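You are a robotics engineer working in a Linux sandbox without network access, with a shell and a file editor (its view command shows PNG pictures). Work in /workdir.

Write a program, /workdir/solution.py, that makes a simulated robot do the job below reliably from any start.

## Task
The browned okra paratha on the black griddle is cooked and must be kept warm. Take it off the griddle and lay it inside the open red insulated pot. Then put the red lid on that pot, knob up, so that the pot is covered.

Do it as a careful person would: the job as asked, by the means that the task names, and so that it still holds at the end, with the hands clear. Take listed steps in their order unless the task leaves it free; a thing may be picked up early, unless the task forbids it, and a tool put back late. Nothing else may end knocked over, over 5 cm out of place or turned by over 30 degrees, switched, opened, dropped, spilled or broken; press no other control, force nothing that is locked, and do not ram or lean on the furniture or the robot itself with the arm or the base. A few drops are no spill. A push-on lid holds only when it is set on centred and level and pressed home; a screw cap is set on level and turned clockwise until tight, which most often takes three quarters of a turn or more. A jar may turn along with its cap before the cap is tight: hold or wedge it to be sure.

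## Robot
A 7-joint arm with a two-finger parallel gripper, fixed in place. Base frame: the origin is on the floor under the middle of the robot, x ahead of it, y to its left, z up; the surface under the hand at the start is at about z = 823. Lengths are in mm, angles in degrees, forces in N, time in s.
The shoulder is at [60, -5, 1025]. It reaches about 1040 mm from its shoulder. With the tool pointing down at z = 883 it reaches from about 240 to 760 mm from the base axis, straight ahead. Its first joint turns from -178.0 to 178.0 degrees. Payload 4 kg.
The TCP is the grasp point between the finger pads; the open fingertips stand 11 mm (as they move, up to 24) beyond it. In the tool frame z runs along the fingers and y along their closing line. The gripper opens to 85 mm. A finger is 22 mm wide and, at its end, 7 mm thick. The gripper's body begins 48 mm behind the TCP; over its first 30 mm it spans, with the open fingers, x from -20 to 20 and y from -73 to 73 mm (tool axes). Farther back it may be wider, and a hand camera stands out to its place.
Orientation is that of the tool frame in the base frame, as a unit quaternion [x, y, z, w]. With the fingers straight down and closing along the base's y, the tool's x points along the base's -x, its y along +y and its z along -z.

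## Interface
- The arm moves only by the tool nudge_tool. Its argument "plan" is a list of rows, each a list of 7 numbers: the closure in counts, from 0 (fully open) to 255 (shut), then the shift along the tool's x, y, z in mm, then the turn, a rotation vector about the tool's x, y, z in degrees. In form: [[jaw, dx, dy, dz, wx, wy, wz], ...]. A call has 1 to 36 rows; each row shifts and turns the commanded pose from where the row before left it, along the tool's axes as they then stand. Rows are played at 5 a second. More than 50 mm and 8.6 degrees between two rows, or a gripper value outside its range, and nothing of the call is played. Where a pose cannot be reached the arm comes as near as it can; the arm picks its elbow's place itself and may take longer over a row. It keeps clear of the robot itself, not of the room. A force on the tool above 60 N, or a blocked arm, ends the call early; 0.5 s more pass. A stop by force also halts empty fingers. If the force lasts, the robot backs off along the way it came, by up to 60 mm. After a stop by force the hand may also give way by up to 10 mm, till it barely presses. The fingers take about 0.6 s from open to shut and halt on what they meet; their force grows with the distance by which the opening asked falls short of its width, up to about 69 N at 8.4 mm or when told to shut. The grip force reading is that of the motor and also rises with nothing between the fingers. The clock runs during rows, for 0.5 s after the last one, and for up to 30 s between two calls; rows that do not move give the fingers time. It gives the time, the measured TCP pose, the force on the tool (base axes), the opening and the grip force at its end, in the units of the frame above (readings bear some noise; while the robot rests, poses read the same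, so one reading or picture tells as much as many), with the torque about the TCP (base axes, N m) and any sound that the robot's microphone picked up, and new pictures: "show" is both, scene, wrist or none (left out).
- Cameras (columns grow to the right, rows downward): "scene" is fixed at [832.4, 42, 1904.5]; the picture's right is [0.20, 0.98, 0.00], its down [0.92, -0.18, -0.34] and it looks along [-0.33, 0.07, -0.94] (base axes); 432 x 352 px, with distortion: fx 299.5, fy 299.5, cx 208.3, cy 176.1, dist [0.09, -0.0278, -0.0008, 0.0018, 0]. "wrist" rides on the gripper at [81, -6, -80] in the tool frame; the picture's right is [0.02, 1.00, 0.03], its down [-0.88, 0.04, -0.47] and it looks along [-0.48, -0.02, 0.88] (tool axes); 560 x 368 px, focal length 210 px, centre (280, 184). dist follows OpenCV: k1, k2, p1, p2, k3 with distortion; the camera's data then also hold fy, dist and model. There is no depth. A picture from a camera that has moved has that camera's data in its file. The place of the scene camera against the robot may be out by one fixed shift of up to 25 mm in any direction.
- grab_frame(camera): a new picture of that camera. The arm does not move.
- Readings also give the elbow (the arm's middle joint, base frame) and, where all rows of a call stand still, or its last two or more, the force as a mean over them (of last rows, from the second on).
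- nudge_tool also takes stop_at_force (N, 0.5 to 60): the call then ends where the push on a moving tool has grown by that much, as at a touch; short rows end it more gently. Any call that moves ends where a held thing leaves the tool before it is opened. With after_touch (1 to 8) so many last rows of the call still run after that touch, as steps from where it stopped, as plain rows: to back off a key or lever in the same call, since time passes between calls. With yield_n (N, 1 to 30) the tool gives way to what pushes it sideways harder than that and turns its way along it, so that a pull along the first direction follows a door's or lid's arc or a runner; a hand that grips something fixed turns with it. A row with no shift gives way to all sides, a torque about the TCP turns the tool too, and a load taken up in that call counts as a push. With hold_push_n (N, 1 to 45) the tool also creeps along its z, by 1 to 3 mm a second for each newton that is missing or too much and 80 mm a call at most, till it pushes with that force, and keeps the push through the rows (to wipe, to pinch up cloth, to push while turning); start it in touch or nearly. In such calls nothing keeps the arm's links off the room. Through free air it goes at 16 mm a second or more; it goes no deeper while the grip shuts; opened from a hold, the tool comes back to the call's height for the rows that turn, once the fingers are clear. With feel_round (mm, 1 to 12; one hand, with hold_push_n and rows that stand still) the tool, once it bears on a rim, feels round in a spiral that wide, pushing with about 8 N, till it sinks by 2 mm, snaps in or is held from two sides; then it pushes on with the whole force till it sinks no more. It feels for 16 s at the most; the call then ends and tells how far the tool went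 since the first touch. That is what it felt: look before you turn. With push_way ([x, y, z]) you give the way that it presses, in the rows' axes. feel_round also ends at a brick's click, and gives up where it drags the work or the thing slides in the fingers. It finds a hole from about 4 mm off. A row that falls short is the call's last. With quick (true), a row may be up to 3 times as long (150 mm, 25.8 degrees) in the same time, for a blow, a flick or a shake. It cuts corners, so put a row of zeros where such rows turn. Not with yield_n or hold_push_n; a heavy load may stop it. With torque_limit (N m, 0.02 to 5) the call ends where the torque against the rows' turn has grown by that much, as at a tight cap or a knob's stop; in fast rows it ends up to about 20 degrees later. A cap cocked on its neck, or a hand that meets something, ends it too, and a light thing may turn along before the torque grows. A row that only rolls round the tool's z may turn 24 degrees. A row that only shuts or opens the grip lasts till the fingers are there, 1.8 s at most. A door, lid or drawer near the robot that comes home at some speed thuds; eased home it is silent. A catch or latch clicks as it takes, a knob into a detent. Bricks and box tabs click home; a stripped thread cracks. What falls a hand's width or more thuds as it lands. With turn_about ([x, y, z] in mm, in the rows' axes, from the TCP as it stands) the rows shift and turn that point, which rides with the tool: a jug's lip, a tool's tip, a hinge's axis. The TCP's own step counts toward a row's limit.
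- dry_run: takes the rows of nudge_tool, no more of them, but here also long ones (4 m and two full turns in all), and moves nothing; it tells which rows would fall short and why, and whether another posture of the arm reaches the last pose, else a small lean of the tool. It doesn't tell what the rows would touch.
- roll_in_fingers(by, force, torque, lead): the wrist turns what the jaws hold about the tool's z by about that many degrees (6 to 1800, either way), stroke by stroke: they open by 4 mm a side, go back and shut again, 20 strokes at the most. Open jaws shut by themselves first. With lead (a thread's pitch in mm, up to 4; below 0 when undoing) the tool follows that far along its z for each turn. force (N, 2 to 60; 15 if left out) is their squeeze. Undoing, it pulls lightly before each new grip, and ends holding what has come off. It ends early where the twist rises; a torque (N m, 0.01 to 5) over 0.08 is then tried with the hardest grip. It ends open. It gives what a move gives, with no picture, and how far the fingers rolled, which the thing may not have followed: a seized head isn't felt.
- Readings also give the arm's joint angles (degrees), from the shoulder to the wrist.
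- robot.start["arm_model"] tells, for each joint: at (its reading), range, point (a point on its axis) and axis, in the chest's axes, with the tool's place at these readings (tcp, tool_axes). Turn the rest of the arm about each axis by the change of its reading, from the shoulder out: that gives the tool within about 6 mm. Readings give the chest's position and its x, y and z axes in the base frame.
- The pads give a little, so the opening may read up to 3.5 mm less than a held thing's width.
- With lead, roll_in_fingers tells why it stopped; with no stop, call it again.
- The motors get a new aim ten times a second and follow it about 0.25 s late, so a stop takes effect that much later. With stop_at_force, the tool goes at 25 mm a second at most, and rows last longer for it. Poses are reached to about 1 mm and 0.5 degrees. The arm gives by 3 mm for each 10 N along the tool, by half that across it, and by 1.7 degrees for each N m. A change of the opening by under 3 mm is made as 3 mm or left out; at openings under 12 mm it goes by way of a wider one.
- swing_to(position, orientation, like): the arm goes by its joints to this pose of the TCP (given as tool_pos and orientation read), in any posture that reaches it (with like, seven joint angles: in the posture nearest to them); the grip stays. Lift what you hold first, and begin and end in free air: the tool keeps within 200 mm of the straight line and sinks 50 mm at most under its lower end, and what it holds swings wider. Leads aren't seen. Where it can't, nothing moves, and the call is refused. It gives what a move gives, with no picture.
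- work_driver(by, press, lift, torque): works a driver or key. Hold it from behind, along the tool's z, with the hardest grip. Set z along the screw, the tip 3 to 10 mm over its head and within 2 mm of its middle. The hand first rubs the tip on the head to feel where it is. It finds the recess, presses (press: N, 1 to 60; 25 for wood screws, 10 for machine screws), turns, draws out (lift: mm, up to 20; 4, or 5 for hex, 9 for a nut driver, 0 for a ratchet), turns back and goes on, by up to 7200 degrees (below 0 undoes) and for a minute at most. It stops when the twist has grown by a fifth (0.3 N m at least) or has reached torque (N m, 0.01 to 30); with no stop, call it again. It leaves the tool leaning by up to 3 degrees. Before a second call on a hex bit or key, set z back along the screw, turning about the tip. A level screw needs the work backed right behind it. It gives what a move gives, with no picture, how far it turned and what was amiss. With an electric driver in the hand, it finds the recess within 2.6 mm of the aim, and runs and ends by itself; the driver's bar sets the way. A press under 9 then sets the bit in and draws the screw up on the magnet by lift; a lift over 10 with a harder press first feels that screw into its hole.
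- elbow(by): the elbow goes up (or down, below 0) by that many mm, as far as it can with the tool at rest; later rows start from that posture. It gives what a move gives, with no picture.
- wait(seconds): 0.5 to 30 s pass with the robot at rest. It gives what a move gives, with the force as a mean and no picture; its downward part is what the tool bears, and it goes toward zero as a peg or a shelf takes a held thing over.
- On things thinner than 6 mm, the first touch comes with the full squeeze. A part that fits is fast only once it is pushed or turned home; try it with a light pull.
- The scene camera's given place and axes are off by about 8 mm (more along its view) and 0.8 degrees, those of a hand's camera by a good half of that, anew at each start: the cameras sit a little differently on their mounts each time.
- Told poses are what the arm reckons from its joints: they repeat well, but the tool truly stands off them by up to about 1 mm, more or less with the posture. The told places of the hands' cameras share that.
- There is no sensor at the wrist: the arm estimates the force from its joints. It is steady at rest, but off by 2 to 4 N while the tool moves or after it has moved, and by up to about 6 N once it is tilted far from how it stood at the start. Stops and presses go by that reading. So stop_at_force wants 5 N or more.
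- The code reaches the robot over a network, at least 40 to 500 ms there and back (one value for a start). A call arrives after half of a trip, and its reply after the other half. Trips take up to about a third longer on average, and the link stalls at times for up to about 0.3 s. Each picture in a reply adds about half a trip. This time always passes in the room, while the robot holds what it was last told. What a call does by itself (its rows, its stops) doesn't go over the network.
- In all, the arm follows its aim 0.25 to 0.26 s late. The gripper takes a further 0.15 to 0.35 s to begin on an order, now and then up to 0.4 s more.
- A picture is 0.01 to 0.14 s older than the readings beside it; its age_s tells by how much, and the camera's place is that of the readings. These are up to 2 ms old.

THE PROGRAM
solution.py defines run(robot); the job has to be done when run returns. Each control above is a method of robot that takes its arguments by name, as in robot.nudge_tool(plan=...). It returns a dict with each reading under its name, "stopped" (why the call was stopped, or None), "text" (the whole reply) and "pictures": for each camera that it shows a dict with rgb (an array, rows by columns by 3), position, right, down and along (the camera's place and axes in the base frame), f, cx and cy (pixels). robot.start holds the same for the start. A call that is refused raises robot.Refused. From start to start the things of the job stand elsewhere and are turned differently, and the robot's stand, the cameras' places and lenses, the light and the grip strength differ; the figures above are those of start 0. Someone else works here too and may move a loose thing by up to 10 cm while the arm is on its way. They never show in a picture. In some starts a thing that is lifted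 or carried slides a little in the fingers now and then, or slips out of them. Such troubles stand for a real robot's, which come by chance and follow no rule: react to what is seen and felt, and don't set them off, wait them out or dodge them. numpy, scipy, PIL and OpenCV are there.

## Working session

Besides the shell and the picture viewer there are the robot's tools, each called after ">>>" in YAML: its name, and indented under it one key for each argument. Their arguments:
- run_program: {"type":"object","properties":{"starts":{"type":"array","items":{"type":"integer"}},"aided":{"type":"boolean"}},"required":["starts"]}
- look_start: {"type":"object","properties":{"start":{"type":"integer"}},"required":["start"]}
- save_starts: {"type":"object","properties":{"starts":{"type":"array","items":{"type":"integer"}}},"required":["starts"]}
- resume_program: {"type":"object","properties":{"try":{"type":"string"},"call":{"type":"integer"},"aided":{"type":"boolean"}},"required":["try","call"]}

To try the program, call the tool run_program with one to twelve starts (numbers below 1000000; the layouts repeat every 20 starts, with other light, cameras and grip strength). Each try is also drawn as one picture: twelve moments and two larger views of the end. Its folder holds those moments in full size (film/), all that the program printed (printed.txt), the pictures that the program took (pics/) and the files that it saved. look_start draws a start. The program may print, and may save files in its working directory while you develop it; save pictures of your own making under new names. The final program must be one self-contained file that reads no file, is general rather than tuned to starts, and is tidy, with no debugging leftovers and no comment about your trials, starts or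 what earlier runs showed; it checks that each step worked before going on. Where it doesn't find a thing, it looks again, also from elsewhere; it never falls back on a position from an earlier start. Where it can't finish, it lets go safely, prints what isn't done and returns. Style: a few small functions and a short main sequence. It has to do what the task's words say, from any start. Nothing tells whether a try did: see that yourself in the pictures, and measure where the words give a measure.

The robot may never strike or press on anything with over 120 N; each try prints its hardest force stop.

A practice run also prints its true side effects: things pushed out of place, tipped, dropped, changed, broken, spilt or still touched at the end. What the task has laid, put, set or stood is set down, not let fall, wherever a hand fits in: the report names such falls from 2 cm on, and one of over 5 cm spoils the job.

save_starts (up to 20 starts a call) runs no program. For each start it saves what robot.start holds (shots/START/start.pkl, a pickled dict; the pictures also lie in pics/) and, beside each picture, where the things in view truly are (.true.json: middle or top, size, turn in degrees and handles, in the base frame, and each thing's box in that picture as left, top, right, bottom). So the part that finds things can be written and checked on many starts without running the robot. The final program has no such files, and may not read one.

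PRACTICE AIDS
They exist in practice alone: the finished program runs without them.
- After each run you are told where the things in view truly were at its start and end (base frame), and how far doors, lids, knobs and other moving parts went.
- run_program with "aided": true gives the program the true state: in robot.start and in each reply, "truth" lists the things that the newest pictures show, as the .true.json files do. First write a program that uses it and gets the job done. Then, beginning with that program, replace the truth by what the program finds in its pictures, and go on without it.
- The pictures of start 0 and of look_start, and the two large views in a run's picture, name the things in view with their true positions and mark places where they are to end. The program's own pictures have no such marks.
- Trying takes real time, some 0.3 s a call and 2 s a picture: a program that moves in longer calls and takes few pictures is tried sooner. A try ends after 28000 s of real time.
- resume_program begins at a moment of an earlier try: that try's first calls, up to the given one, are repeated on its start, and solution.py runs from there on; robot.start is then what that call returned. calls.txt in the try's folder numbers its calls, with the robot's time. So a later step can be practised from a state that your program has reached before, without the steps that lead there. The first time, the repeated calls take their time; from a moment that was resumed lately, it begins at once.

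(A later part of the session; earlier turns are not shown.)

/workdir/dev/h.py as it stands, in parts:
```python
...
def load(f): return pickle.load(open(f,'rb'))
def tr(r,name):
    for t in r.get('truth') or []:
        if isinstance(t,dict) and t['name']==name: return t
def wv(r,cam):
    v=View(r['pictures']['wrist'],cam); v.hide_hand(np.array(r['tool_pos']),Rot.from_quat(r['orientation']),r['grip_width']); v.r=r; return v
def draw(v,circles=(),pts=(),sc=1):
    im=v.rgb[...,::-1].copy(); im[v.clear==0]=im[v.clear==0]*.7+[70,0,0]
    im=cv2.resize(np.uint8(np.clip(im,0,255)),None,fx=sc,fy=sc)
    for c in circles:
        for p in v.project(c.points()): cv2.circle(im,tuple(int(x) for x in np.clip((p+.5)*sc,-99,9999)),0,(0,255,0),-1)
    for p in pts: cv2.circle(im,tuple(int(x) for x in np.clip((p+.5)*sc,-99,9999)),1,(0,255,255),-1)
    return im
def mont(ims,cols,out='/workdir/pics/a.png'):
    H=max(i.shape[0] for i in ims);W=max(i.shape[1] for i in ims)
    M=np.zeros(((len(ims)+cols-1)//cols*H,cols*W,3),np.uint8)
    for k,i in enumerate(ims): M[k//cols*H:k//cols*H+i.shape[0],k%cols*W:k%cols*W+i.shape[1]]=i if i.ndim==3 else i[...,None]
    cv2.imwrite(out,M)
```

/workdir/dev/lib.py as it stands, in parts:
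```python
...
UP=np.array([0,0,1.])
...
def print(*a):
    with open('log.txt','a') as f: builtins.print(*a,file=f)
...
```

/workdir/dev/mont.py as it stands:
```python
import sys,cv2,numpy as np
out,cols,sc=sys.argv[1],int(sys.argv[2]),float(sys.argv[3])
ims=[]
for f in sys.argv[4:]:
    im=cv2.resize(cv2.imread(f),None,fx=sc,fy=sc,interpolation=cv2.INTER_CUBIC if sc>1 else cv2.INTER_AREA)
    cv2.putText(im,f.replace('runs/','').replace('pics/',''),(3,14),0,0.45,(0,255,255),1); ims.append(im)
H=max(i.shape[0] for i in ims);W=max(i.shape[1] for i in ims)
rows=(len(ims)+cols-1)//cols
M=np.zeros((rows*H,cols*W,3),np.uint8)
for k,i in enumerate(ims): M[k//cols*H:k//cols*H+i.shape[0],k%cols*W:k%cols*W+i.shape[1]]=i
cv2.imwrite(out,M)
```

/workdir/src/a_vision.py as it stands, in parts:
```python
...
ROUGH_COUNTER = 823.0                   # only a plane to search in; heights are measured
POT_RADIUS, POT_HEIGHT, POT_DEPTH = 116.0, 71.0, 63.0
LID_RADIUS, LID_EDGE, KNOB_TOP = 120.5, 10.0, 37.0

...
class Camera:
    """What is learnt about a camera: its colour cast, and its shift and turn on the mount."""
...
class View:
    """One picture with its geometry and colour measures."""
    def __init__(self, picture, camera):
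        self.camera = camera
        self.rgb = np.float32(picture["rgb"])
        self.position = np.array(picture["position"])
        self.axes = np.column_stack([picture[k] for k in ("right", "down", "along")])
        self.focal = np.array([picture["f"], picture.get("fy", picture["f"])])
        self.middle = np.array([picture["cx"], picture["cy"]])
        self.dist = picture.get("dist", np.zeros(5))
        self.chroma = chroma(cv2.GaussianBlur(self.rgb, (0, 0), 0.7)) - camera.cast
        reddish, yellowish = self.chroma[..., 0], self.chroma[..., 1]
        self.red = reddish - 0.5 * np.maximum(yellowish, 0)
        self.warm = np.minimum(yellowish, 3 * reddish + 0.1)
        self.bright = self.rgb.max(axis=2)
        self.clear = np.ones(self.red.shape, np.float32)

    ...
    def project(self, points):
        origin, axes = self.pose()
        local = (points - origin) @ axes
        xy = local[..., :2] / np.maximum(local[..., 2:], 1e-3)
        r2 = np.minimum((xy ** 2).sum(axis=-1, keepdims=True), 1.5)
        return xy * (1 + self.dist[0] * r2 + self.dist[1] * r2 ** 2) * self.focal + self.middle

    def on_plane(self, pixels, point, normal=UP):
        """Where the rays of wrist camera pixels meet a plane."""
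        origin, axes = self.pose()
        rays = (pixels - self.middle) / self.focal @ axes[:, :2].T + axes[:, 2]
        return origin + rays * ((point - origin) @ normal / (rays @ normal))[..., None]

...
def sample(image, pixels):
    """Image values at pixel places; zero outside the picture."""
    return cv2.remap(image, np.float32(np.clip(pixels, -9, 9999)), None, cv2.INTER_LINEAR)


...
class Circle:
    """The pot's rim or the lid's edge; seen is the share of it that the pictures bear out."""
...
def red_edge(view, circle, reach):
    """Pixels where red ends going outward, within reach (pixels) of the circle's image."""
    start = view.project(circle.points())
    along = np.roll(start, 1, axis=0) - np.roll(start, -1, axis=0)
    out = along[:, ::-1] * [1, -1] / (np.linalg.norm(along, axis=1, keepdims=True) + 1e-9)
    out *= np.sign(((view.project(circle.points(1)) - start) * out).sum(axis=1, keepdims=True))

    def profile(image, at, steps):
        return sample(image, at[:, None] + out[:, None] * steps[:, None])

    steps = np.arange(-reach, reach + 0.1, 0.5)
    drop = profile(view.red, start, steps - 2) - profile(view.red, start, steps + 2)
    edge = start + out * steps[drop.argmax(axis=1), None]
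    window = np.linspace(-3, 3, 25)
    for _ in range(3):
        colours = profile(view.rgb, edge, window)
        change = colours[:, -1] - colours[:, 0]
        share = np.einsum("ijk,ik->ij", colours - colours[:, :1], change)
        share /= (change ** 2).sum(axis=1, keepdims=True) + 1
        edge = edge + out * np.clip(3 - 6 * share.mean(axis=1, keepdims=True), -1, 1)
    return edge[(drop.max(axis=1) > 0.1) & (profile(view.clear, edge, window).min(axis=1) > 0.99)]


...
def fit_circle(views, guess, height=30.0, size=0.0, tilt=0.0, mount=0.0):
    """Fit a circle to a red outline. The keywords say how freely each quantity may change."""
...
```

View /workdir/pics/a.png

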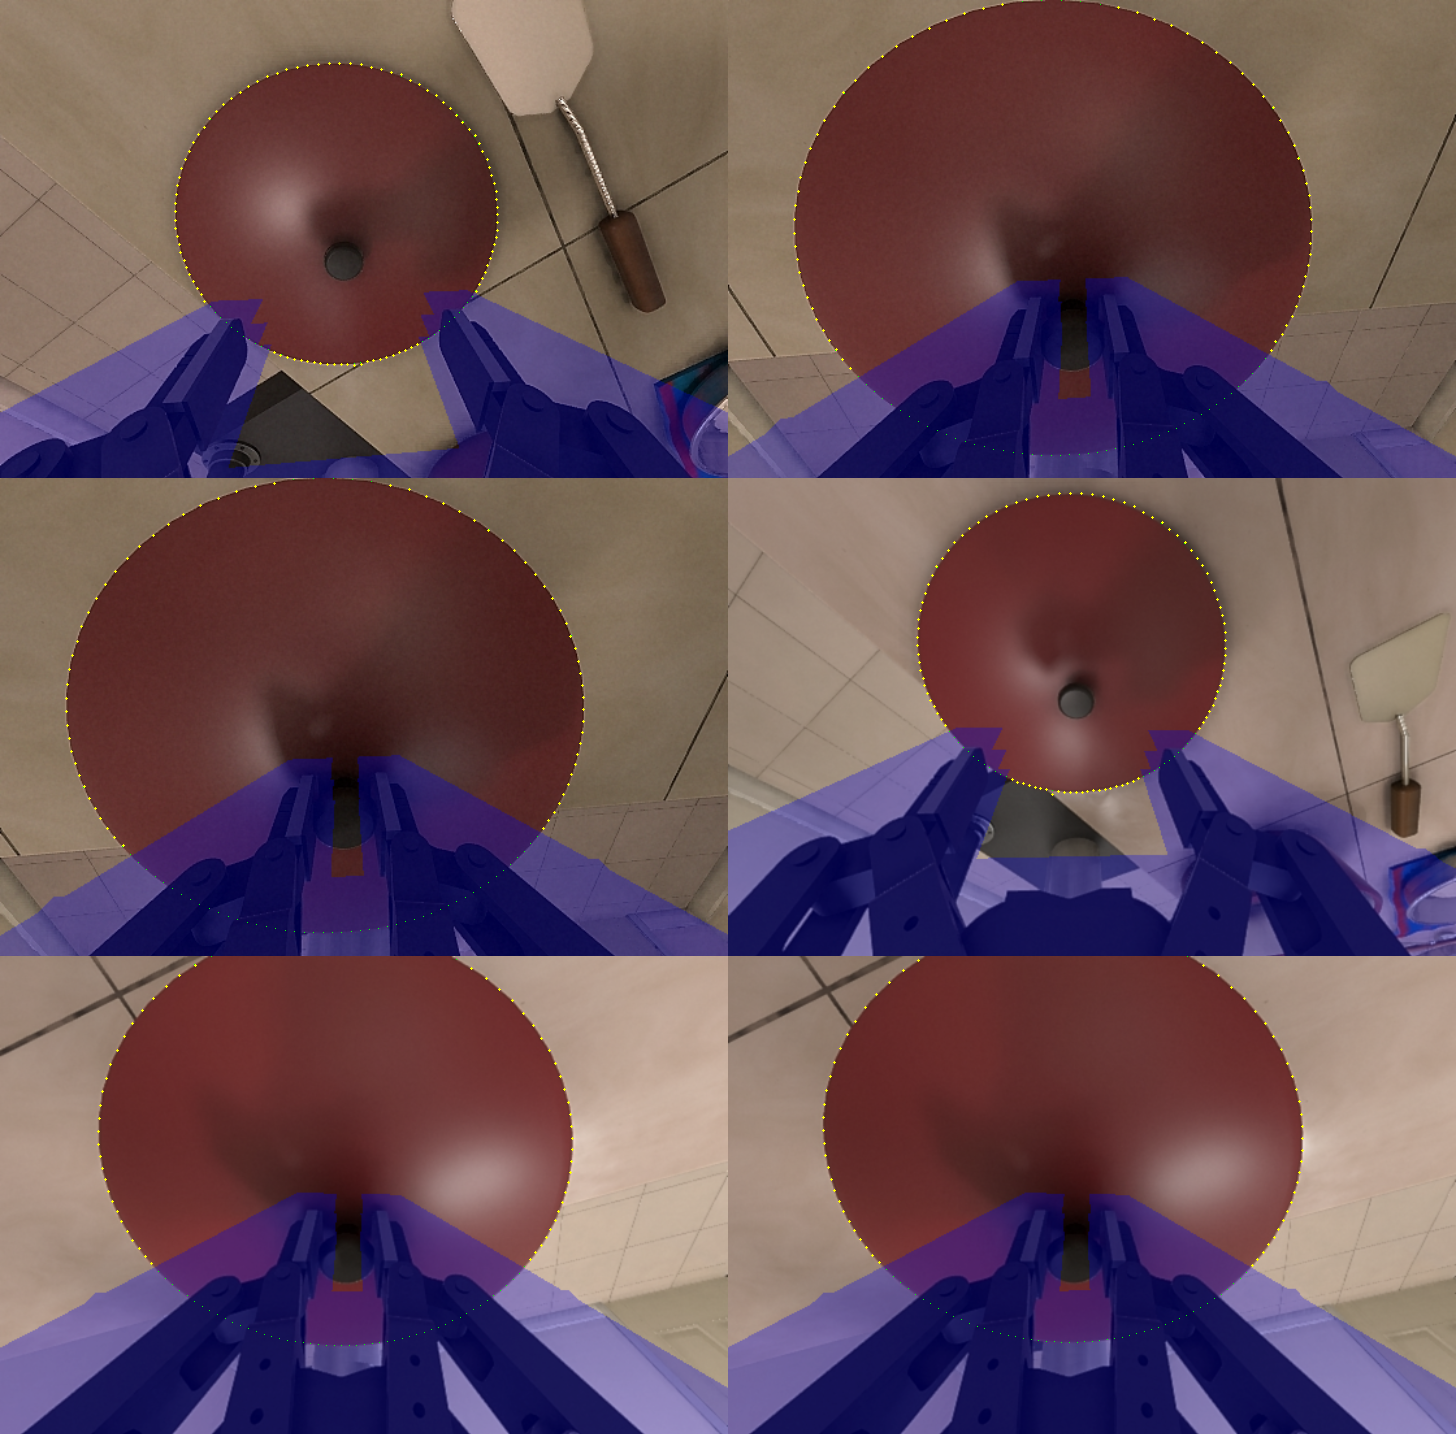

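```bash
cd /workdir; cat > dev/t4.py <<'E'
exec(open('dev/h.py').read())
D=[]
for d in sorted(glob.glob('runs/014_*')):
    F=sorted(glob.glob(d+'/r*.pkl')); R=[load(f) for f in F[:14]]
    cam=Camera(R[0]['pictures']['wrist']); V=[wv(r,cam) if i>2 and i not in (9,10) else None for i,r in enumerate(R)]
    D.append((d[-2:],R,cam,V))
RHO=0
def misfit(view, edge, circle):
    points = view.on_plane(edge, circle.centre, circle.normal)
    ray=points-view.position
    depth = ray @ view.axes[:, 2]
    rad=points-circle.centre; rr=np.linalg.norm(rad,axis=1); rad/=rr[:,None]
    cos=np.cos(np.arctan2((ray*rad).sum(1),-ray@circle.normal))
    rho=RHO if circle.radius<117.5 else 0
    return ((rr-circle.radius+rho)*cos-rho) * view.focal[0] / depth/cos
for gamma,RHO in ((1,0),(2.2,0),(1.6,0),(1,3),(2.2,3),(2.2,1.5)):
    out=[]
    for s,R,cam,V in D:
        cam.mount=np.zeros(6)
        for v in V:
            if v: v.rgb=255*(np.float32(v.r['pictures']['wrist']['rgb'])/255)**gamma
        t=tr(R[0],'insulated bread casserole'); T=np.array([*t['centre'][:2],t['foot_top_z'][1]])
        pot=fit_circle(V[3:9],Circle(T+[5,-5,6],115.),size=4,mount=1)
        mad=np.median(abs(np.concatenate([misfit(v,red_edge(v,pot,3),pot) for v in V[3:9]])))
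        def LT(r): t=tr(r,'casserole lid'); return np.array(t['centre'])-UP*8.5
        lid=fit_circle(V[11:13],Circle(LT(R[11])+[8,8,5],120.),size=4)
        e=[]
        for i in (12,13):
            c=fit_circle([V[i]],Circle(LT(R[i])+[3,-3,3],120.),tilt=10 if i==13 else 0)
            e+=list(Rot.from_quat(R[i]['orientation']).inv().apply(c.centre-LT(R[i])))
        out.append([*(pot.centre-T),pot.radius,lid.radius,*e,mad*10])
    out=np.array(out); np.set_printoptions(precision=2)
    print(gamma,RHO,'\n mean',out.mean(0),'\n std ',out.std(0)); print('  x held',out[:,8])
E
python3 dev/t4.py
```

```text
1 0 
 mean [ -0.01  -0.07  -0.41 114.91 119.19  -1.41  -0.21   2.34  -1.75  -0.25   1.6    2.11] 
 std  [0.71 0.35 1.02 0.41 0.48 0.75 1.41 0.96 0.77 0.98 0.81 0.58]
  x held [-1.5  -1.74 -2.08 -1.81 -1.54 -0.68 -2.18 -0.75 -1.67 -3.59]
2.2 0 
 mean [ -0.07  -0.06  -0.59 115.2  119.49  -1.08  -0.19   2.09  -1.43  -0.21   1.52   2.1 ] 
 std  [0.72 0.33 1.1  0.29 0.38 0.78 1.4  0.95 0.79 0.96 0.85 0.57]
  x held [-0.92 -1.4  -1.92 -1.73 -1.45  0.15 -1.53 -1.09 -1.21 -3.16]
1.6 0 
 mean [ -0.05  -0.07  -0.53 115.08 119.34  -1.25  -0.21   2.22  -1.58  -0.22   1.57   2.06] 
 std  [0.72 0.34 1.12 0.34 0.38 0.76 1.4  0.94 0.76 0.96 0.82 0.58]
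  x held [-1.19 -1.59 -1.99 -1.77 -1.48 -0.29 -1.84 -0.93 -1.38 -3.37]
1 3 
 mean [  0.01  -0.08  -2.29 115.31 119.2   -1.31  -0.2    2.56  -1.67  -0.19   1.82   2.18] 
 std  [0.72 0.34 1.07 0.4  0.49 0.73 1.41 0.97 0.72 0.98 0.83 0.6 ]
  x held [-1.54 -1.67 -1.92 -1.74 -1.48 -0.63 -2.04 -0.68 -1.67 -3.35]
2.2 3 
 mean [ -0.07  -0.06  -2.43 115.59 119.49  -0.99  -0.19   2.3   -1.35  -0.18   1.74   2.2 ] 
 std  [0.73 0.33 1.15 0.28 0.38 0.77 1.4  0.96 0.75 0.97 0.86 0.61]
  x held [-0.96 -1.29 -1.83 -1.59 -1.35  0.25 -1.43 -1.06 -1.28 -2.94]
2.2 1.5 
 mean [ -0.07  -0.06  -1.51 115.4  119.48  -1.04  -0.2    2.2   -1.39  -0.22   1.62   2.15] 
 std  [0.73 0.34 1.14 0.29 0.39 0.77 1.4  0.96 0.78 0.96 0.86 0.6 ]
  x held [-0.94 -1.32 -1.91 -1.66 -1.4   0.23 -1.48 -1.01 -1.31 -3.06]
```

```bash
cd /workdir; cat > dev/t5.py <<'E'
exec(open('dev/h.py').read())
np.set_printoptions(precision=1)
A=[]
for d in sorted(glob.glob('runs/014_*')):
    F=sorted(glob.glob(d+'/r*.pkl')); R=[load(f) for f in F[:14]+F[-1:]]
    cam=Camera(R[0]['pictures']['wrist']); V=[wv(r,cam) if i>2 and i not in (9,10) else None for i,r in enumerate(R)]
    for v in V:
        if v: v.rgb=255*(np.float32(v.r['pictures']['wrist']['rgb'])/255)**2.2
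    t=tr(R[0],'insulated bread casserole'); T=np.array([*t['centre'][:2],t['foot_top_z'][1]])
    pot=fit_circle(V[3:9],Circle(T+[5,-5,6],115.),size=4,mount=1)
    e=[Rot.from_quat(R[i]['orientation']).inv().apply(fit_circle([V[i]],pot).centre-T) for i in range(3,9)]
    for i in (11,12,13):
        L=np.array(tr(R[i],'casserole lid')['centre'])-UP*8.5
        e.append(Rot.from_quat(R[i]['orientation']).inv().apply(fit_circle([V[i]],Circle(L,119.5)).centre-L))
    print(d[-2:],*e); A.append(e)
print(np.mean(A,0).T)
E
python3 dev/t5.py
```

```text
13 [0.4 0.1 0.7] [0.2 0.7 1.3] [-0.2  0.5  1. ] [ 0.3 -0.3  1.3] [ 0.1 -0.5  1. ] [ 0.5 -0.6  1.3] [-0.2 -0.3  1.1] [-0.1  0.7  0.8] [-1.  -1.   0.4]
14 [ 0.5 -0.7 -0.3] [ 0.6  0.6 -0.7] [ 0.7  0.2 -0.5] [-0.4 -0.3 -0.3] [-0.6 -0.6 -0.2] [ 0.4 -0.9 -0.4] [-1.   0.8  0.6] [-1.2  0.6  0.9] [-1.5  0.4  0.8]
15 [-0.1 -0.3  1. ] [0.  0.1 0.5] [0.5 0.2 0.7] [-0.2 -0.3  1.3] [-0.1 -0.1  1.1] [ 0.3 -0.4  1. ] [-0.8 -0.6  3. ] [-0.8 -0.3  3. ] [-1.6  0.1  2.5]
16 [-0.  -0.4 -1.3] [ 1.2 -0.3 -0.4] [ 0.  -0.4 -0.3] [-0.3  0.4 -0.3] [-0.7  0.4 -0.5] [-0.7 -0.7 -0. ] [-1.5 -0.7  0.6] [-1.3  0.5  0.3] [-1.6  0.5  0.2]
17 [-0.2 -0.1 -0.6] [-0.3 -0.2  0.7] [-0.3 -0.   1.1] [0.2 0.3 0.7] [0.  0.4 1.4] [-0.3 -0.2  0.4] [-1.3  0.6  0.8] [-0.4  0.7  0.4] [-1.  -0.6  0.1]
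18 [0.3 0.5 0. ] [-0.4  0.5  0.6] [-0.5  0.4  0.6] [ 0.6 -0.1  0.5] [ 0.6 -0.2  1. ] [0.1 0.4 0.6] [0.5 0.6 1.6] [0.  0.3 1.7] [-0.3 -0.1  1.4]
19 [-0.6  1.1  1.1] [-1.2  0.1  1.6] [-1.1 -0.1  1.5] [1.1 0.5 1.7] [1.  0.2 1.9] [-0.4  1.1  1.7] [-0.8  1.1  2.6] [ 0.7 -4.2  2.3] [-1.6  1.7  1.8]
21 [-0.  -0.2 -0.9] [ 0.3 -0.1  1.9] [0.6 0.2 1.9] [-0.4 -0.3  1.8] [-0.7 -0.2  2.4] [ 0.1 -0.5  1.6] [-1.3  0.6  2.4] [-1.   0.4  2.1] [-0.8 -0.3  1.6]
23 [ 1.2 -0.3 -3.8] [-0.1  0.5 -2.1] [ 0.3  0.5 -2.1] [ 0.2 -0.5 -1.1] [ 0.  -0.9 -0.7] [ 0.4 -0.4 -1.9] [-0.4  1.   0.1] [-1.6  0.2 -0. ] [-1.1  0.2 -0.1]
27 [-1.7  1.   0.8] [-1.4 -1.1  1.6] [-1.1 -1.2  1.4] [0.7 1.5 2.1] [1.  1.5 1.9] [-1.4  0.9  1.9] [-2.3  0.2  1.7] [-1.9 -0.5  1.8] [-2.9 -0.6  1.5]
[[-0.  -0.1 -0.1  0.2  0.1 -0.1 -0.9 -0.7 -1.3]
 [ 0.1  0.1  0.   0.1  0.  -0.1  0.3 -0.2  0. ]
 [-0.3  0.5  0.5  0.8  0.9  0.6  1.4  1.3  1. ]]
```

```bash
cd /workdir; sed -i 's/rho=RHO if circle.radius<117.5 else 0/rho=RHO if circle.radius>117.5 else 0/; s/for gamma,RHO in .*/for gamma,RHO in ((2.2,0),(2.2,3),(2.2,6),(2.2,9),(2.2,12)):/' dev/t4.py; sed -i 's/out.append(\[\*(pot.centre-T),pot.radius,lid.radius,\*e,mad\*10\])/out.append([*(pot.centre-T),pot.radius,lid.radius,*e,10*np.median(abs(misfit(V[13],red_edge(V[13],c,3),c))),*Rot.from_quat(R[13]["orientation"]).inv().apply([*c.tilt,0])[:2]])/' dev/t4.py; python3 dev/t4.py; python3 - <<'E'
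import cv2
im=cv2.imread('/workdir/runs/014_start17/film.png'); print(im.shape)
import glob; print(sorted(glob.glob('/workdir/runs/014_start17/film/*')))
E
```

```text
2.2 0 
 mean [ -0.07  -0.06  -0.59 115.2  119.49  -1.08  -0.19   2.09  -1.43  -0.21   1.52   1.72  -0.12  -0.14] 
 std  [0.72 0.33 1.1  0.29 0.38 0.78 1.4  0.95 0.79 0.96 0.85 0.68 0.23 0.15]
  x held [-0.92 -1.4  -1.92 -1.73 -1.45  0.15 -1.53 -1.09 -1.21 -3.16]
2.2 3 
 mean [ -0.07  -0.06  -0.59 115.2  120.    -0.79  -0.19   3.12  -1.34  -0.25   2.86   1.75  -0.14   0.09] 
 std  [0.72 0.33 1.1  0.29 0.26 0.78 1.4  0.96 0.79 0.99 0.86 0.68 0.29 0.22]
  x held [-0.84 -1.28 -1.86 -1.64 -1.36  0.23 -1.52 -1.01 -1.04 -3.07]
2.2 6 
 mean [ -0.07  -0.06  -0.59 115.2  120.51  -0.5   -0.18   4.15  -1.08  -0.14   4.25   1.65  -0.07   0.23] 
 std  [0.72 0.33 1.1  0.29 0.28 0.78 1.39 0.98 1.   1.11 0.87 0.46 0.38 0.5 ]
  x held [-0.83 -0.94 -1.73 -1.49 -1.16  1.22 -1.41 -0.9  -0.59 -2.97]
2.2 9 
 mean [ -0.07  -0.06  -0.59 115.2  121.    -0.19  -0.18   5.17  -0.62  -0.24   5.84   1.68  -0.13   0.42] 
 std  [0.72 0.33 1.1  0.29 0.36 0.8  1.38 0.99 1.94 1.07 1.02 0.95 0.48 1.48]
  x held [-0.61 -0.37 -2.09 -1.7  -0.99  4.76 -0.99 -0.97 -0.43 -2.86]
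2.2 12 
 mean [ -0.07  -0.06  -0.59 115.2  121.44   0.12  -0.16   6.2   -0.28   0.06   8.14   1.7    0.04   0.78] 
 std  [0.72 0.33 1.1  0.29 0.39 0.8  1.4  1.02 3.05 1.1  1.34 0.6  0.52 3.19]
  x held [-1.09  0.63 -2.08 -2.05 -1.34  8.4  -0.65 -0.87 -0.55 -3.16]
(1000, 1280, 3)
['/workdir/runs/014_start17/film/00_0s.png', '/workdir/runs/014_start17/film/01_8s.png', '/workdir/runs/014_start17/film/02_23s.png', '/workdir/runs/014_start17/film/03_31s.png', '/workdir/runs/014_start17/film/04_37s.png', '/workdir/runs/014_start17/film/05_42s.png', '/workdir/runs/014_start17/film/06_55s.png', '/workdir/runs/014_start17/film/07_58s.png', '/workdir/runs/014_start17/film/08_64s.png', '/workdir/runs/014_start17/film/09_69s.png', '/workdir/runs/014_start17/film/10_81s.png', '/workdir/runs/014_start17/film/11_81s.png']
```

```bash
cd /workdir; python3 - <<'E'
s=open('src/a_vision.py').read()
s=s.replace('''        self.rgb = np.float32(picture["rgb"])
''','''        rgb = np.float32(picture["rgb"])
        self.light = 255 * (rgb / 255) ** 2.2
''').replace("cv2.GaussianBlur(self.rgb,","cv2.GaussianBlur(rgb,").replace("self.rgb.max(axis=2)","rgb.max(axis=2)").replace("profile(view.rgb,","profile(view.light,")
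s=s.replace("= 116.0, 71.0","= 115.2, 71.0").replace("= 120.5, 10.0","= 119.5, 9.0")
open('src/a_vision.py','w').write(s)
s=open('dev/h.py').read()
s=s.replace("im=v.rgb[...,::-1].copy()","im=(255*(v.light/255)**(1/2.2))[...,::-1].copy()")
open('dev/h.py','w').write(s)
E
cat > src/b_search.py <<'E'


# ---------------------------------------------------------------- search from afar

CELL = 4.0


def plan_grid(centre, half):
    """Points of a level square round centre."""
    steps = np.arange(-half, half + 1, CELL)
    x, y = np.meshgrid(steps, steps)
    return centre + np.dstack([x, y, 0 * x])


def ring_mean(plan, inner, outer):
    """For each cell of a plan, the mean over a ring round it."""
    radius = np.linalg.norm(plan_grid(0, outer // CELL * CELL), axis=2)
    ring = np.float32((radius >= inner) & (radius <= outer))
    return cv2.filter2D(np.float32(plan), -1, ring / ring.sum(), borderType=cv2.BORDER_CONSTANT)


def lid_score(view, pixels):
    """A red disc."""
    red = sample(view.red, pixels) > 0.25
    return ring_mean(red, 0, LID_RADIUS - 8) - 0.5 * ring_mean(red, LID_RADIUS + 8, LID_RADIUS + 24)


def pot_score(view, pixels):
    """A thin red ring that is not red inside."""
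    red = np.clip(sample(view.red, pixels), 0, 0.6)
    line = cv2.morphologyEx(red, cv2.MORPH_TOPHAT, np.ones((9, 9))) > 0.09
    return ring_mean(line, POT_RADIUS - 9, POT_RADIUS) - ring_mean(red > 0.25, 0, POT_RADIUS - 40)


def griddle_score(view, pixels):
    """A golden disc with black all round it."""
    bright = sample(view.bright, pixels) / np.median(view.bright)
    golden = (sample(view.warm, pixels) > 0.15) & (bright > 0.6)
    black = (bright < 0.6) & (sample(view.clear, pixels) > 0)
    return ring_mean(golden, 0, 76) * ring_mean(black, 102, 120)


def spot(view, score, height):
    """The best score in a view for a thing at about that height, and its place."""
    points = plan_grid(np.array([450, -100, height]), 1000)
    scores = score(view, view.project(points))
    best = np.unravel_index(scores.argmax(), scores.shape)
    return scores[best], points[best]
E
cat > dev/t6.py <<'E'
exec(open('dev/h.py').read())
import json,time
K=(('insulated bread casserole',pot_score,71),('casserole lid',lid_score,10),('okra paratha',griddle_score,132))
def line(v,T):
    o=''
    for n,sc,h in K:
        s,p=spot(v,sc,823+h); e=np.linalg.norm((p-T[n])[:2]) if n in T else -1
        o+=' %.2f %4.0f%s'%(s,e,'*' if e>40 else ' ')
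    return o
t0=time.time()
for s in range(40):
    r=load(f'shots/{s}/start.pkl'); T={}
    for f in glob.glob(f'shots/{s}/pics/*.true.json'):
        j=json.load(open(f)); j=j if isinstance(j,list) else j['things']
        for t in j:
            if 'centre' in t: T[t['name']]=np.array(t['centre'])
    p=r['pictures']
    print('%2d'%s,line(View(p['scene'],Camera(p['scene'])),T),'|',line(wv(r,Camera(p['wrist'])),T))
print(time.time()-t0)
for d in sorted(glob.glob('runs/014_*')):
    R=[load(f) for f in sorted(glob.glob(d+'/r*.pkl'))[:11]]; T={}
    for r in R:
        for t in r['truth']:
            if 'centre' in t: T[t['name']]=np.array(t['centre'])
    cam=Camera(R[0]['pictures']['wrist'])
    print(d[-2:],*[line(wv(R[i],cam),T)+' |' for i in (1,2,3,9)])
E
python3 dev/t6.py
```

```text
 0  0.98   11  0.85   16  0.99   17  |  0.57    6  0.09  672* 0.28  372*
 1  0.96   12  0.80   12  0.99   13  |  0.99    8  0.98    4  0.53   22 
 2  0.96   20  0.98   19  0.98   10  |  0.98    3  0.98   16  0.12  373*
 3  0.96   11  0.85   28  0.99   12  |  0.97    6  0.90    1  0.24  267*
 4  0.74   36  0.93   16  0.94   43* |  0.94    3  0.98    9  0.04  353*
 5  1.00    8  0.79    5  0.97   13  |  0.47    7  0.91   11  0.21   28 
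 6  0.83   16  0.46    8  0.98   10  |  0.86    9  0.86    4  0.24  221*
 7  1.00   19  0.74   17  0.99    9  |  0.43   16  0.66   27  0.29   65*
 8  0.95   14  0.85   12  0.98    9  |  0.70   19  0.94    9  0.33   49*
 9  0.96    3  0.79    6  0.86   15  |  0.87    7  0.98    7  0.22  354*
10  0.86   10  0.83   13  0.98   14  |  0.58    2  0.92   11  0.06  335*
11  0.72   16  0.92    8  0.98   11  |  0.71    4  0.98    2  0.18   38 
12  0.80    8  0.76   20  0.87    4  |  0.65    9  0.91   16  0.14  336*
13  0.95   11  0.88   16  0.97   10  |  0.92   10  0.98   11  0.17  369*
14  0.81   26  0.90   25  0.98   15  |  0.94    0  0.98   15  0.03  394*
15  1.00   18  0.80    3  0.53  302* |  0.65   16  0.95    7  0.41   27 
16  0.94    6  0.71   11  0.99    5  |  0.63    3  0.94   12  0.23   15 
17  0.89   11  0.90    9  0.98   14  |  0.95    3  0.98    8  0.01  278*
18  0.92   20  0.89   12  0.99   17  |  0.73    6  0.98    5  0.23   40*
19  0.79   21  0.75   20  0.99   20  |  0.71    8  0.60   41* 0.18  381*
20  1.00   24  0.68   24  0.79   19  |  0.90    8  0.97    8  0.03  283*
21  0.96   19  0.83   20  0.99   18  |  0.97    9  0.97    2  0.08  267*
22  0.96   16  0.78   17  0.99    3  |  0.84   11  0.98   12  0.26  228*
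23  0.94   20  0.89   23  0.99   15  |  0.91    6  0.97    8  0.21  250*
24  0.99    8  0.97    3  0.97    5  |  0.84    3  0.98    3  0.34  213*
25  0.98   31  0.67   29  0.99   29  |  0.53    1  0.85   16  0.09   53*
26  0.66    3  0.98    4  0.99    2  |  0.63    1  0.75   13  0.20   41*
27  0.91   10  0.81   13  0.73   14  |  0.49   11  0.95   10  0.13  302*
28  1.00   19  0.89   25  0.99   13  |  0.74   11  0.99   17  0.12  386*
29  0.85   23  0.78   20  0.81   27  |  0.89    5  0.97   10  0.36  218*
30  0.88   10  0.85    8  0.97   16  |  0.78   22  0.94    6  0.10  307*
31  0.94   26  0.83   28  0.98   25  |  0.83    8  0.94    7  0.08   46*
32  1.00    6  0.77    7  0.99   11  |  0.74    5  0.52   41* 0.05  445*
33  1.00    7  0.80    8  0.99    6  |  0.30  917* 0.80   14  0.16  281*
34  0.83   20  0.88   27  0.66   31  |  0.78    4  0.98    4  0.22   44*
35  1.00   17  0.97    6  0.98   10  |  0.67    9  0.99   17  0.58   32 
36  1.00    9  0.89   18  0.98   14  |  0.30  940* 0.85    5  0.25   52*
37  0.94    9  0.85   11  0.74   18  |  0.89    3  0.98   13  0.04  352*
38  0.98   23  0.77   17  0.99   18  |  0.96    3  0.98    6  0.14  377*
39  0.97   10  0.98   23  0.93   16  |  0.89    3  0.98    5  0.10   37 
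11.452911138534546
13  0.91    8  0.76   10  0.00  443* |  0.98    8  0.62   10  0.00  246* |  0.82    4  0.10  647* 0.06  409* |  0.10  589* 0.02 1065* 0.87   10  |
14  0.91    9  0.86    7  0.00  579* |  0.92    4  0.57   10  0.00  184* |  0.87    4  0.09  635* 0.02  426* |  0.19  529* 0.05  746* 0.86    4  |
15  0.81   17  0.92   11  0.00  330* |  0.76    8  0.38   24  -0.00 1736* |  0.50    9  0.09  736* 0.02  455* |  0.10  855* 0.02 1092* 0.78    1  |
16  0.92    6  0.87   13  0.00  512* |  0.97    7  0.68   15  0.00  185* |  0.94    3  0.07  665* 0.00  590* |  0.09  937* 0.00  798* 0.88    8  |
17  0.89    3  0.89    6  0.00  647* |  0.91    4  0.60    9  0.04  219* |  0.84    4  0.46   11  0.00  272* |  0.14  863* 0.02 1024* 0.87    5  |
18  0.82   12  0.91   13  0.00  348* |  0.96    8  0.60   18  0.01  217* |  0.92    8  0.15   19  0.04  383* |  0.28  543* 0.07  693* 0.89   12  |
19  0.77   10  0.99    9  0.03  257* |  0.78    3  0.32   66* 0.09  211* |  0.58    3  0.09  858* 0.03  411* |  0.11  863* 0.04  568* 0.82    4  |
21  0.98    7  0.88    7  0.02  380* |  0.90    9  0.94   12  0.02  391* |  0.91    5  0.69   18  0.01  584* |  0.16  701* 0.03 1011* 0.88    6  |
23  0.87    6  0.94   14  0.00  505* |  0.90   12  0.26   25  0.00  378* |  0.83    9  0.63   25  0.00  491* |  0.16  857* 0.04  965* 0.88   11  |
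27  0.70    9  0.99   10  0.01  313* |  0.85    5  0.27   21  0.05  221* |  0.50    1  0.17   42* 0.00  222* |  0.11  882* 0.02 1204* 0.75    1  |<string>:75: RuntimeWarning: divide by zero encountered in divide
<string>:75: RuntimeWarning: invalid value encountered in multiply
```

```bash
cd /workdir; cat > dev/t7.py <<'E'
exec(open('dev/h.py').read())
ims=[]
def show(v):
    b=v.bright/np.median(v.bright)
    m=np.dstack([(b<0.6)*255,(v.warm>0.15)*255*(b>0.6),(v.warm>0.25)*255*(b>.6)]).astype(np.uint8)
    ims.extend([cv2.resize(draw(v),(400,300)),cv2.resize(m,(400,300))])
for s in (15,34,27,37):
    p=load(f'shots/{s}/start.pkl')['pictures']['scene']; show(View(p,Camera(p)))
for s in (13,15,19,21,23,27):
    R=[load(f) for f in sorted(glob.glob(f'runs/014_start{s}/r*.pkl'))[:11]]
    cam=Camera(R[0]['pictures']['wrist']); show(wv(R[9],cam)); print(s,cam.cast*100)
mont(ims,4)
E
python3 dev/t7.py
```

```text
13 [ 9.5 17.1]
15 [18.6 21. ]
19 [9.7 4.9]
21 [14.4 13.8]
23 [12.7 10. ]
27 [ 3.1 16.1]
```

View /workdir/pics/a.png

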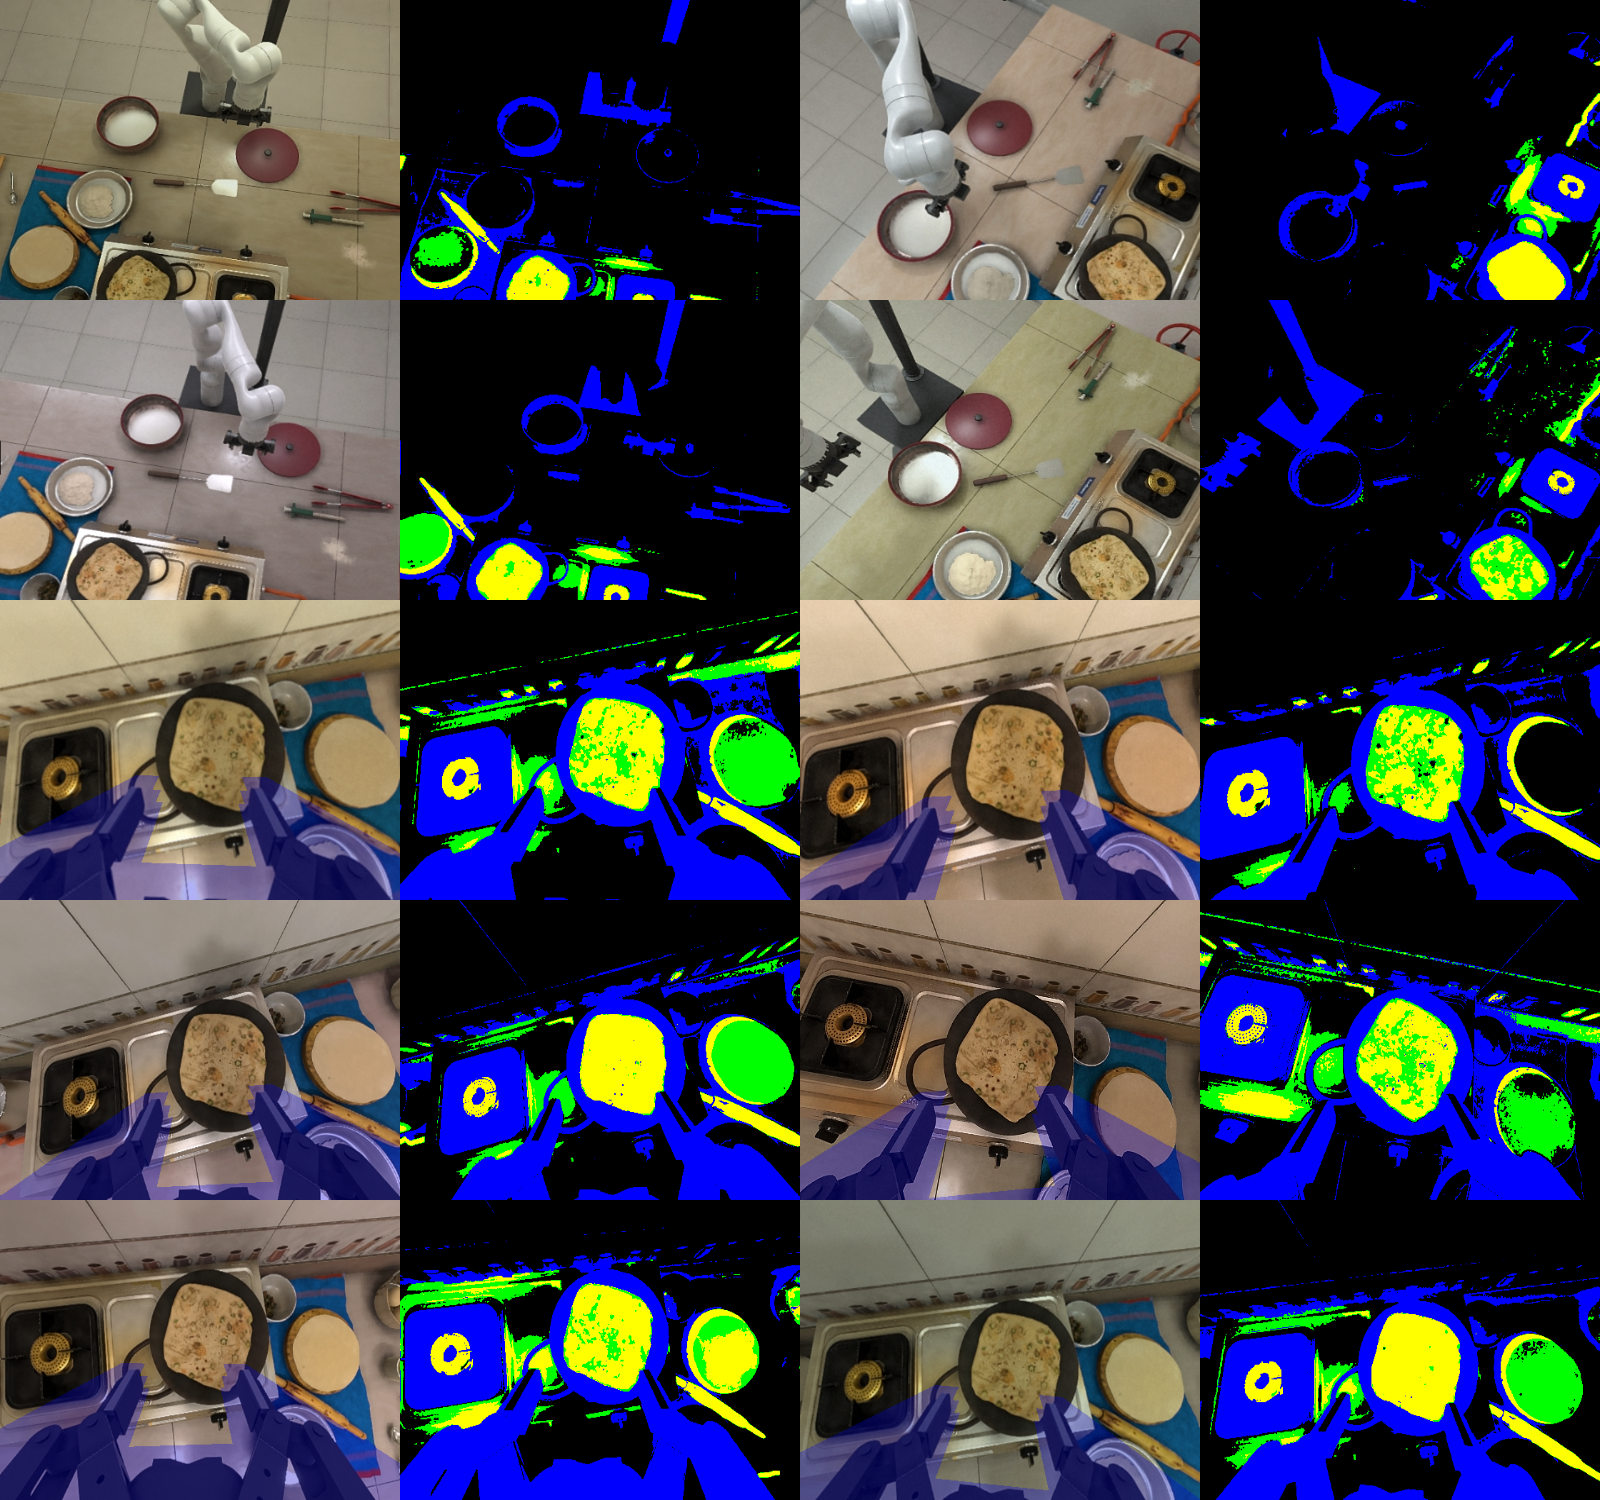

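```bash
cd /workdir; for d in 011_start0 012_start1 012_start2 012_start4 013_start5 013_start9; do echo $d: $(ls runs/$d | grep pkl); done; python3 dev/mont.py pics/a.png 4 0.7 $(ls runs/013_start5/pics/*wrist.png | tail -4) $(ls runs/013_start9/pics/*wrist.png | tail -4) $(ls runs/011_start0/pics/*wrist.png | tail -8) $(ls runs/012_start2/pics/*wrist.png | tail -4)  $(ls runs/012_start4/pics/*wrist.png | tail -4)
```

```text
011_start0: r00_start.pkl r01_close.pkl r02_lift.pkl r03_lift.pkl r04_go.pkl r05_go.pkl r06_a.pkl r07_b.pkl r08_c.pkl r09_d.pkl r10_e.pkl r11_up.pkl
012_start1: r00_start.pkl r01_close.pkl r02_lift.pkl r03_jerk.pkl r04_open.pkl r05_up.pkl
012_start2: r00_start.pkl r01_close.pkl r02_lift.pkl r03_jerk.pkl r04_open.pkl r05_up.pkl
012_start4: r00_start.pkl r01_close.pkl r02_lift.pkl r03_jerk.pkl r04_open.pkl r05_up.pkl
013_start5: r00_start.pkl r01_close.pkl r02_a.pkl r03_b.pkl r04_e.pkl r05_up.pkl
013_start9: r00_start.pkl r01_close.pkl r02_a.pkl r03_b.pkl r04_e.pkl r05_up.pkl
```

View /workdir/pics/a.png

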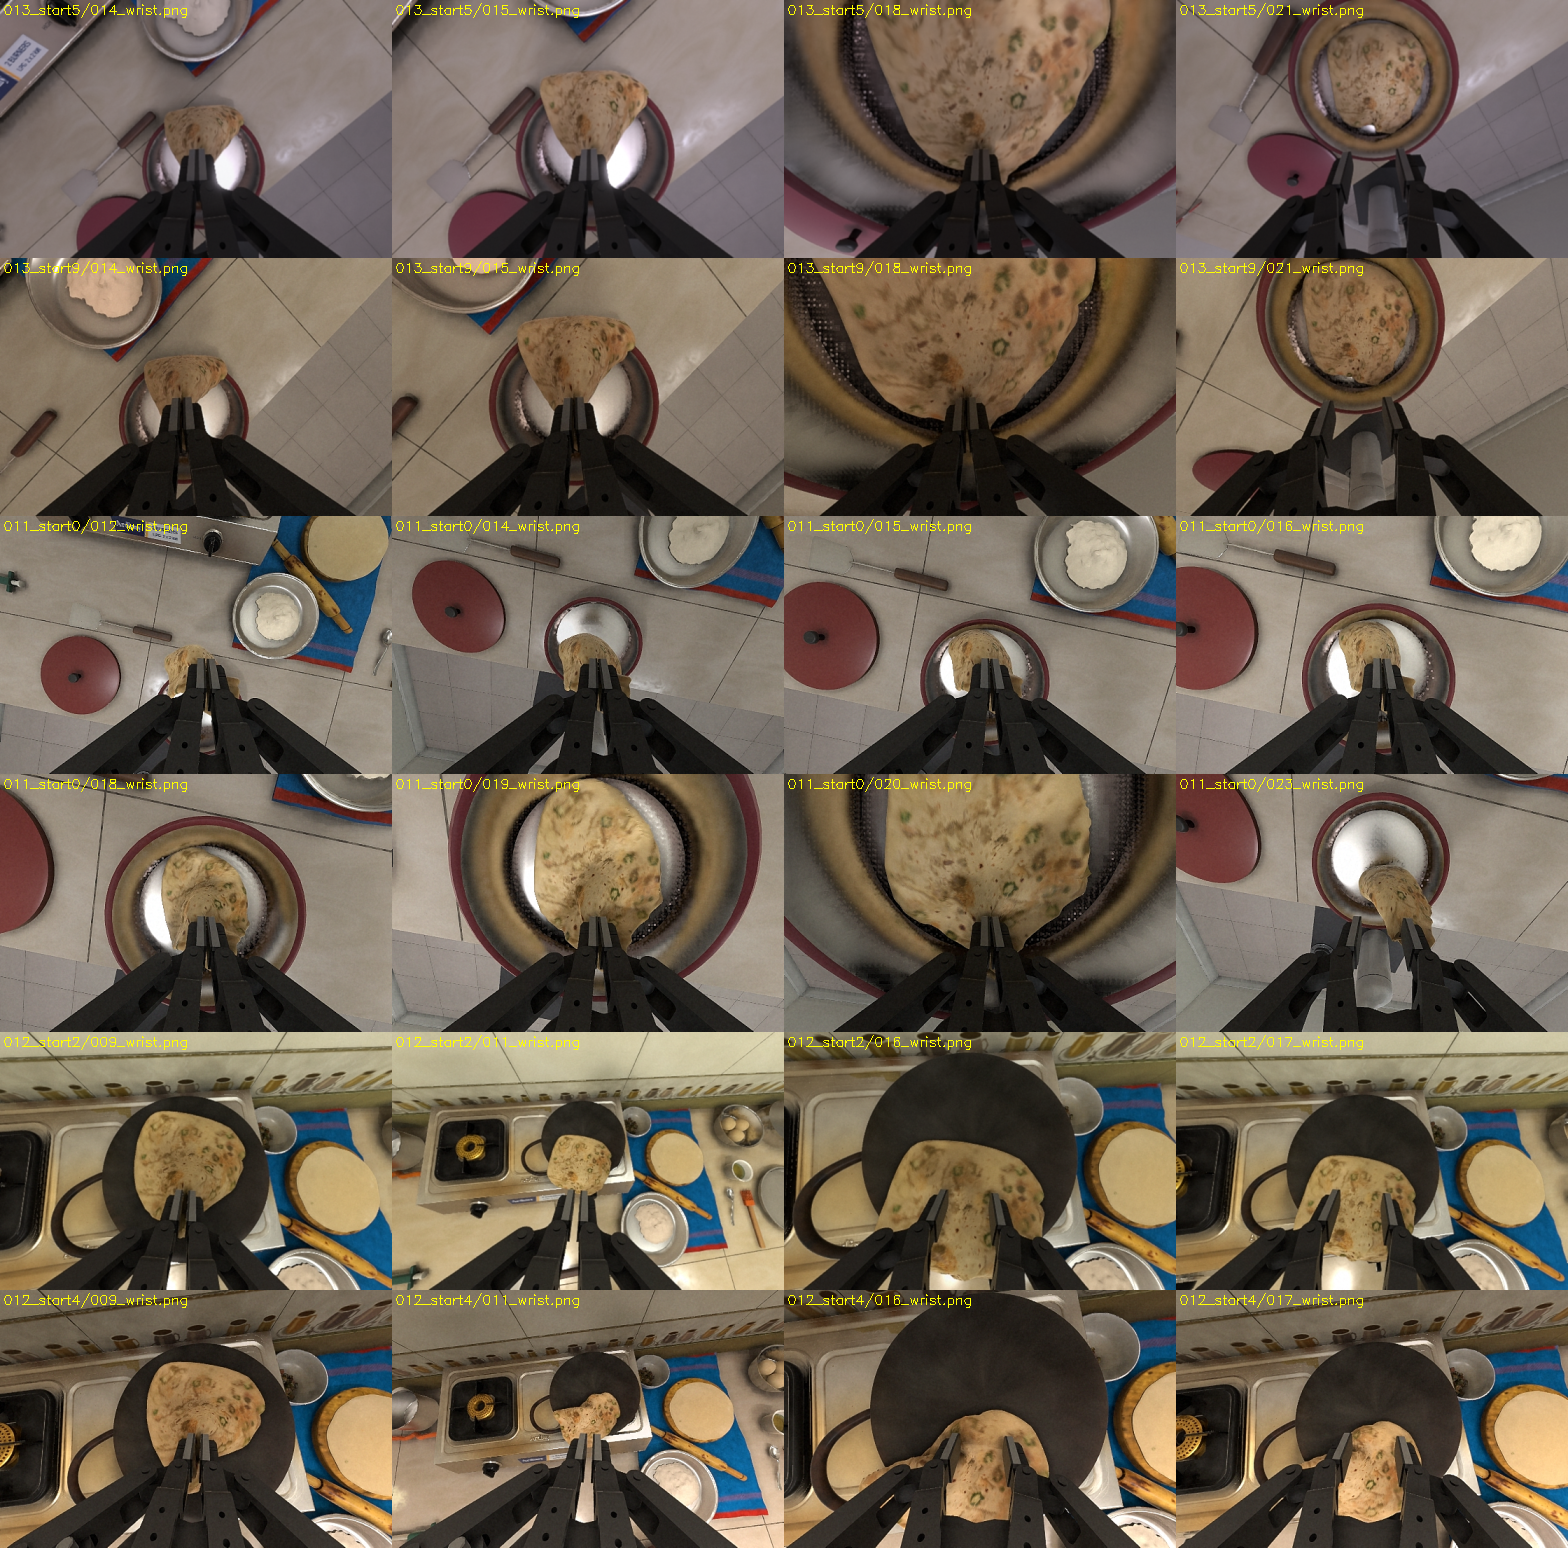

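```bash
cd /workdir; cat > dev/t8.py <<'E'
exec(open('dev/h.py').read())
ims=[]
def show(v,ref):
    g=np.log(v.bright+10)
    bp=np.abs(cv2.GaussianBlur(g,(0,0),1.0)-cv2.medianBlur(np.uint8(v.bright),9).astype(np.float32).__add__(10).__array__().__class__.__call__ if False else np.log(cv2.GaussianBlur(v.bright,(0,0),1)+10)-np.log(cv2.medianBlur(np.uint8(cv2.GaussianBlur(v.bright,(0,0),1)+.5),11)+10.))
    t=cv2.medianBlur(np.uint8(np.clip(bp*4000,0,255)),13)
    d=cv2.GaussianBlur(v.chroma,(0,0),1.5)-ref
    col=(abs(d[...,0])<0.12)&(d[...,1]>-0.10)&(d[...,1]<0.2)
    m=np.dstack([col*255*(t<=40),col*255*(t>40),col*255*(t>70)]).astype(np.uint8)
    ims.extend([cv2.resize(x,(300,197),interpolation=cv2.INTER_AREA) for x in (draw(v),t,m)])
def ref(v,P):
    px=v.project(plan_grid(P,40)); ok=sample(v.clear,px)>.9
    r=np.median(sample(v.chroma,px)[ok],0); print(r*100,v.camera.cast*100); return r
for s in (13,15,21,23):
    R=[load(f) for f in sorted(glob.glob(f'runs/014_start{s}/r*.pkl'))[:11]]
    cam=Camera(R[0]['pictures']['wrist']); v=wv(R[9],cam); c=ref(v,np.array(tr(R[9],'okra paratha')['centre']))
    show(v,c); show(wv(R[7],cam),c)
for d,idx in (('012_start2',(3,5)),('012_start4',(3,5)),('013_start5',(2,5)),('013_start9',(2,5)),('011_start0',(4,11))):
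    R=[load(f) for f in sorted(glob.glob(f'runs/{d}/r*.pkl'))]
    cam=Camera(R[0]['pictures']['wrist']); v=wv(R[1],cam); c=ref(v,np.array(tr(R[1],'okra paratha')['centre']))
    for i in idx: show(wv(R[i],cam),c)
mont(ims,6)
E
python3 dev/t8.py
```

```text
[ 6.6 27.9] [ 9.5 17.1]
[ 5.2 30. ] [18.6 21. ]
[10.6 26.3] [14.4 13.8]
[ 9.3 28. ] [12.7 10. ]
[11.6 28.5] [ 7.5 16.7]
[12.3 28.7] [13. 13.]
[12.6 24.1] [ 9. -2.]
[15.6 21.1] [11.  15.1]
[ 7.4 20.7] [10.4 17.9]
```

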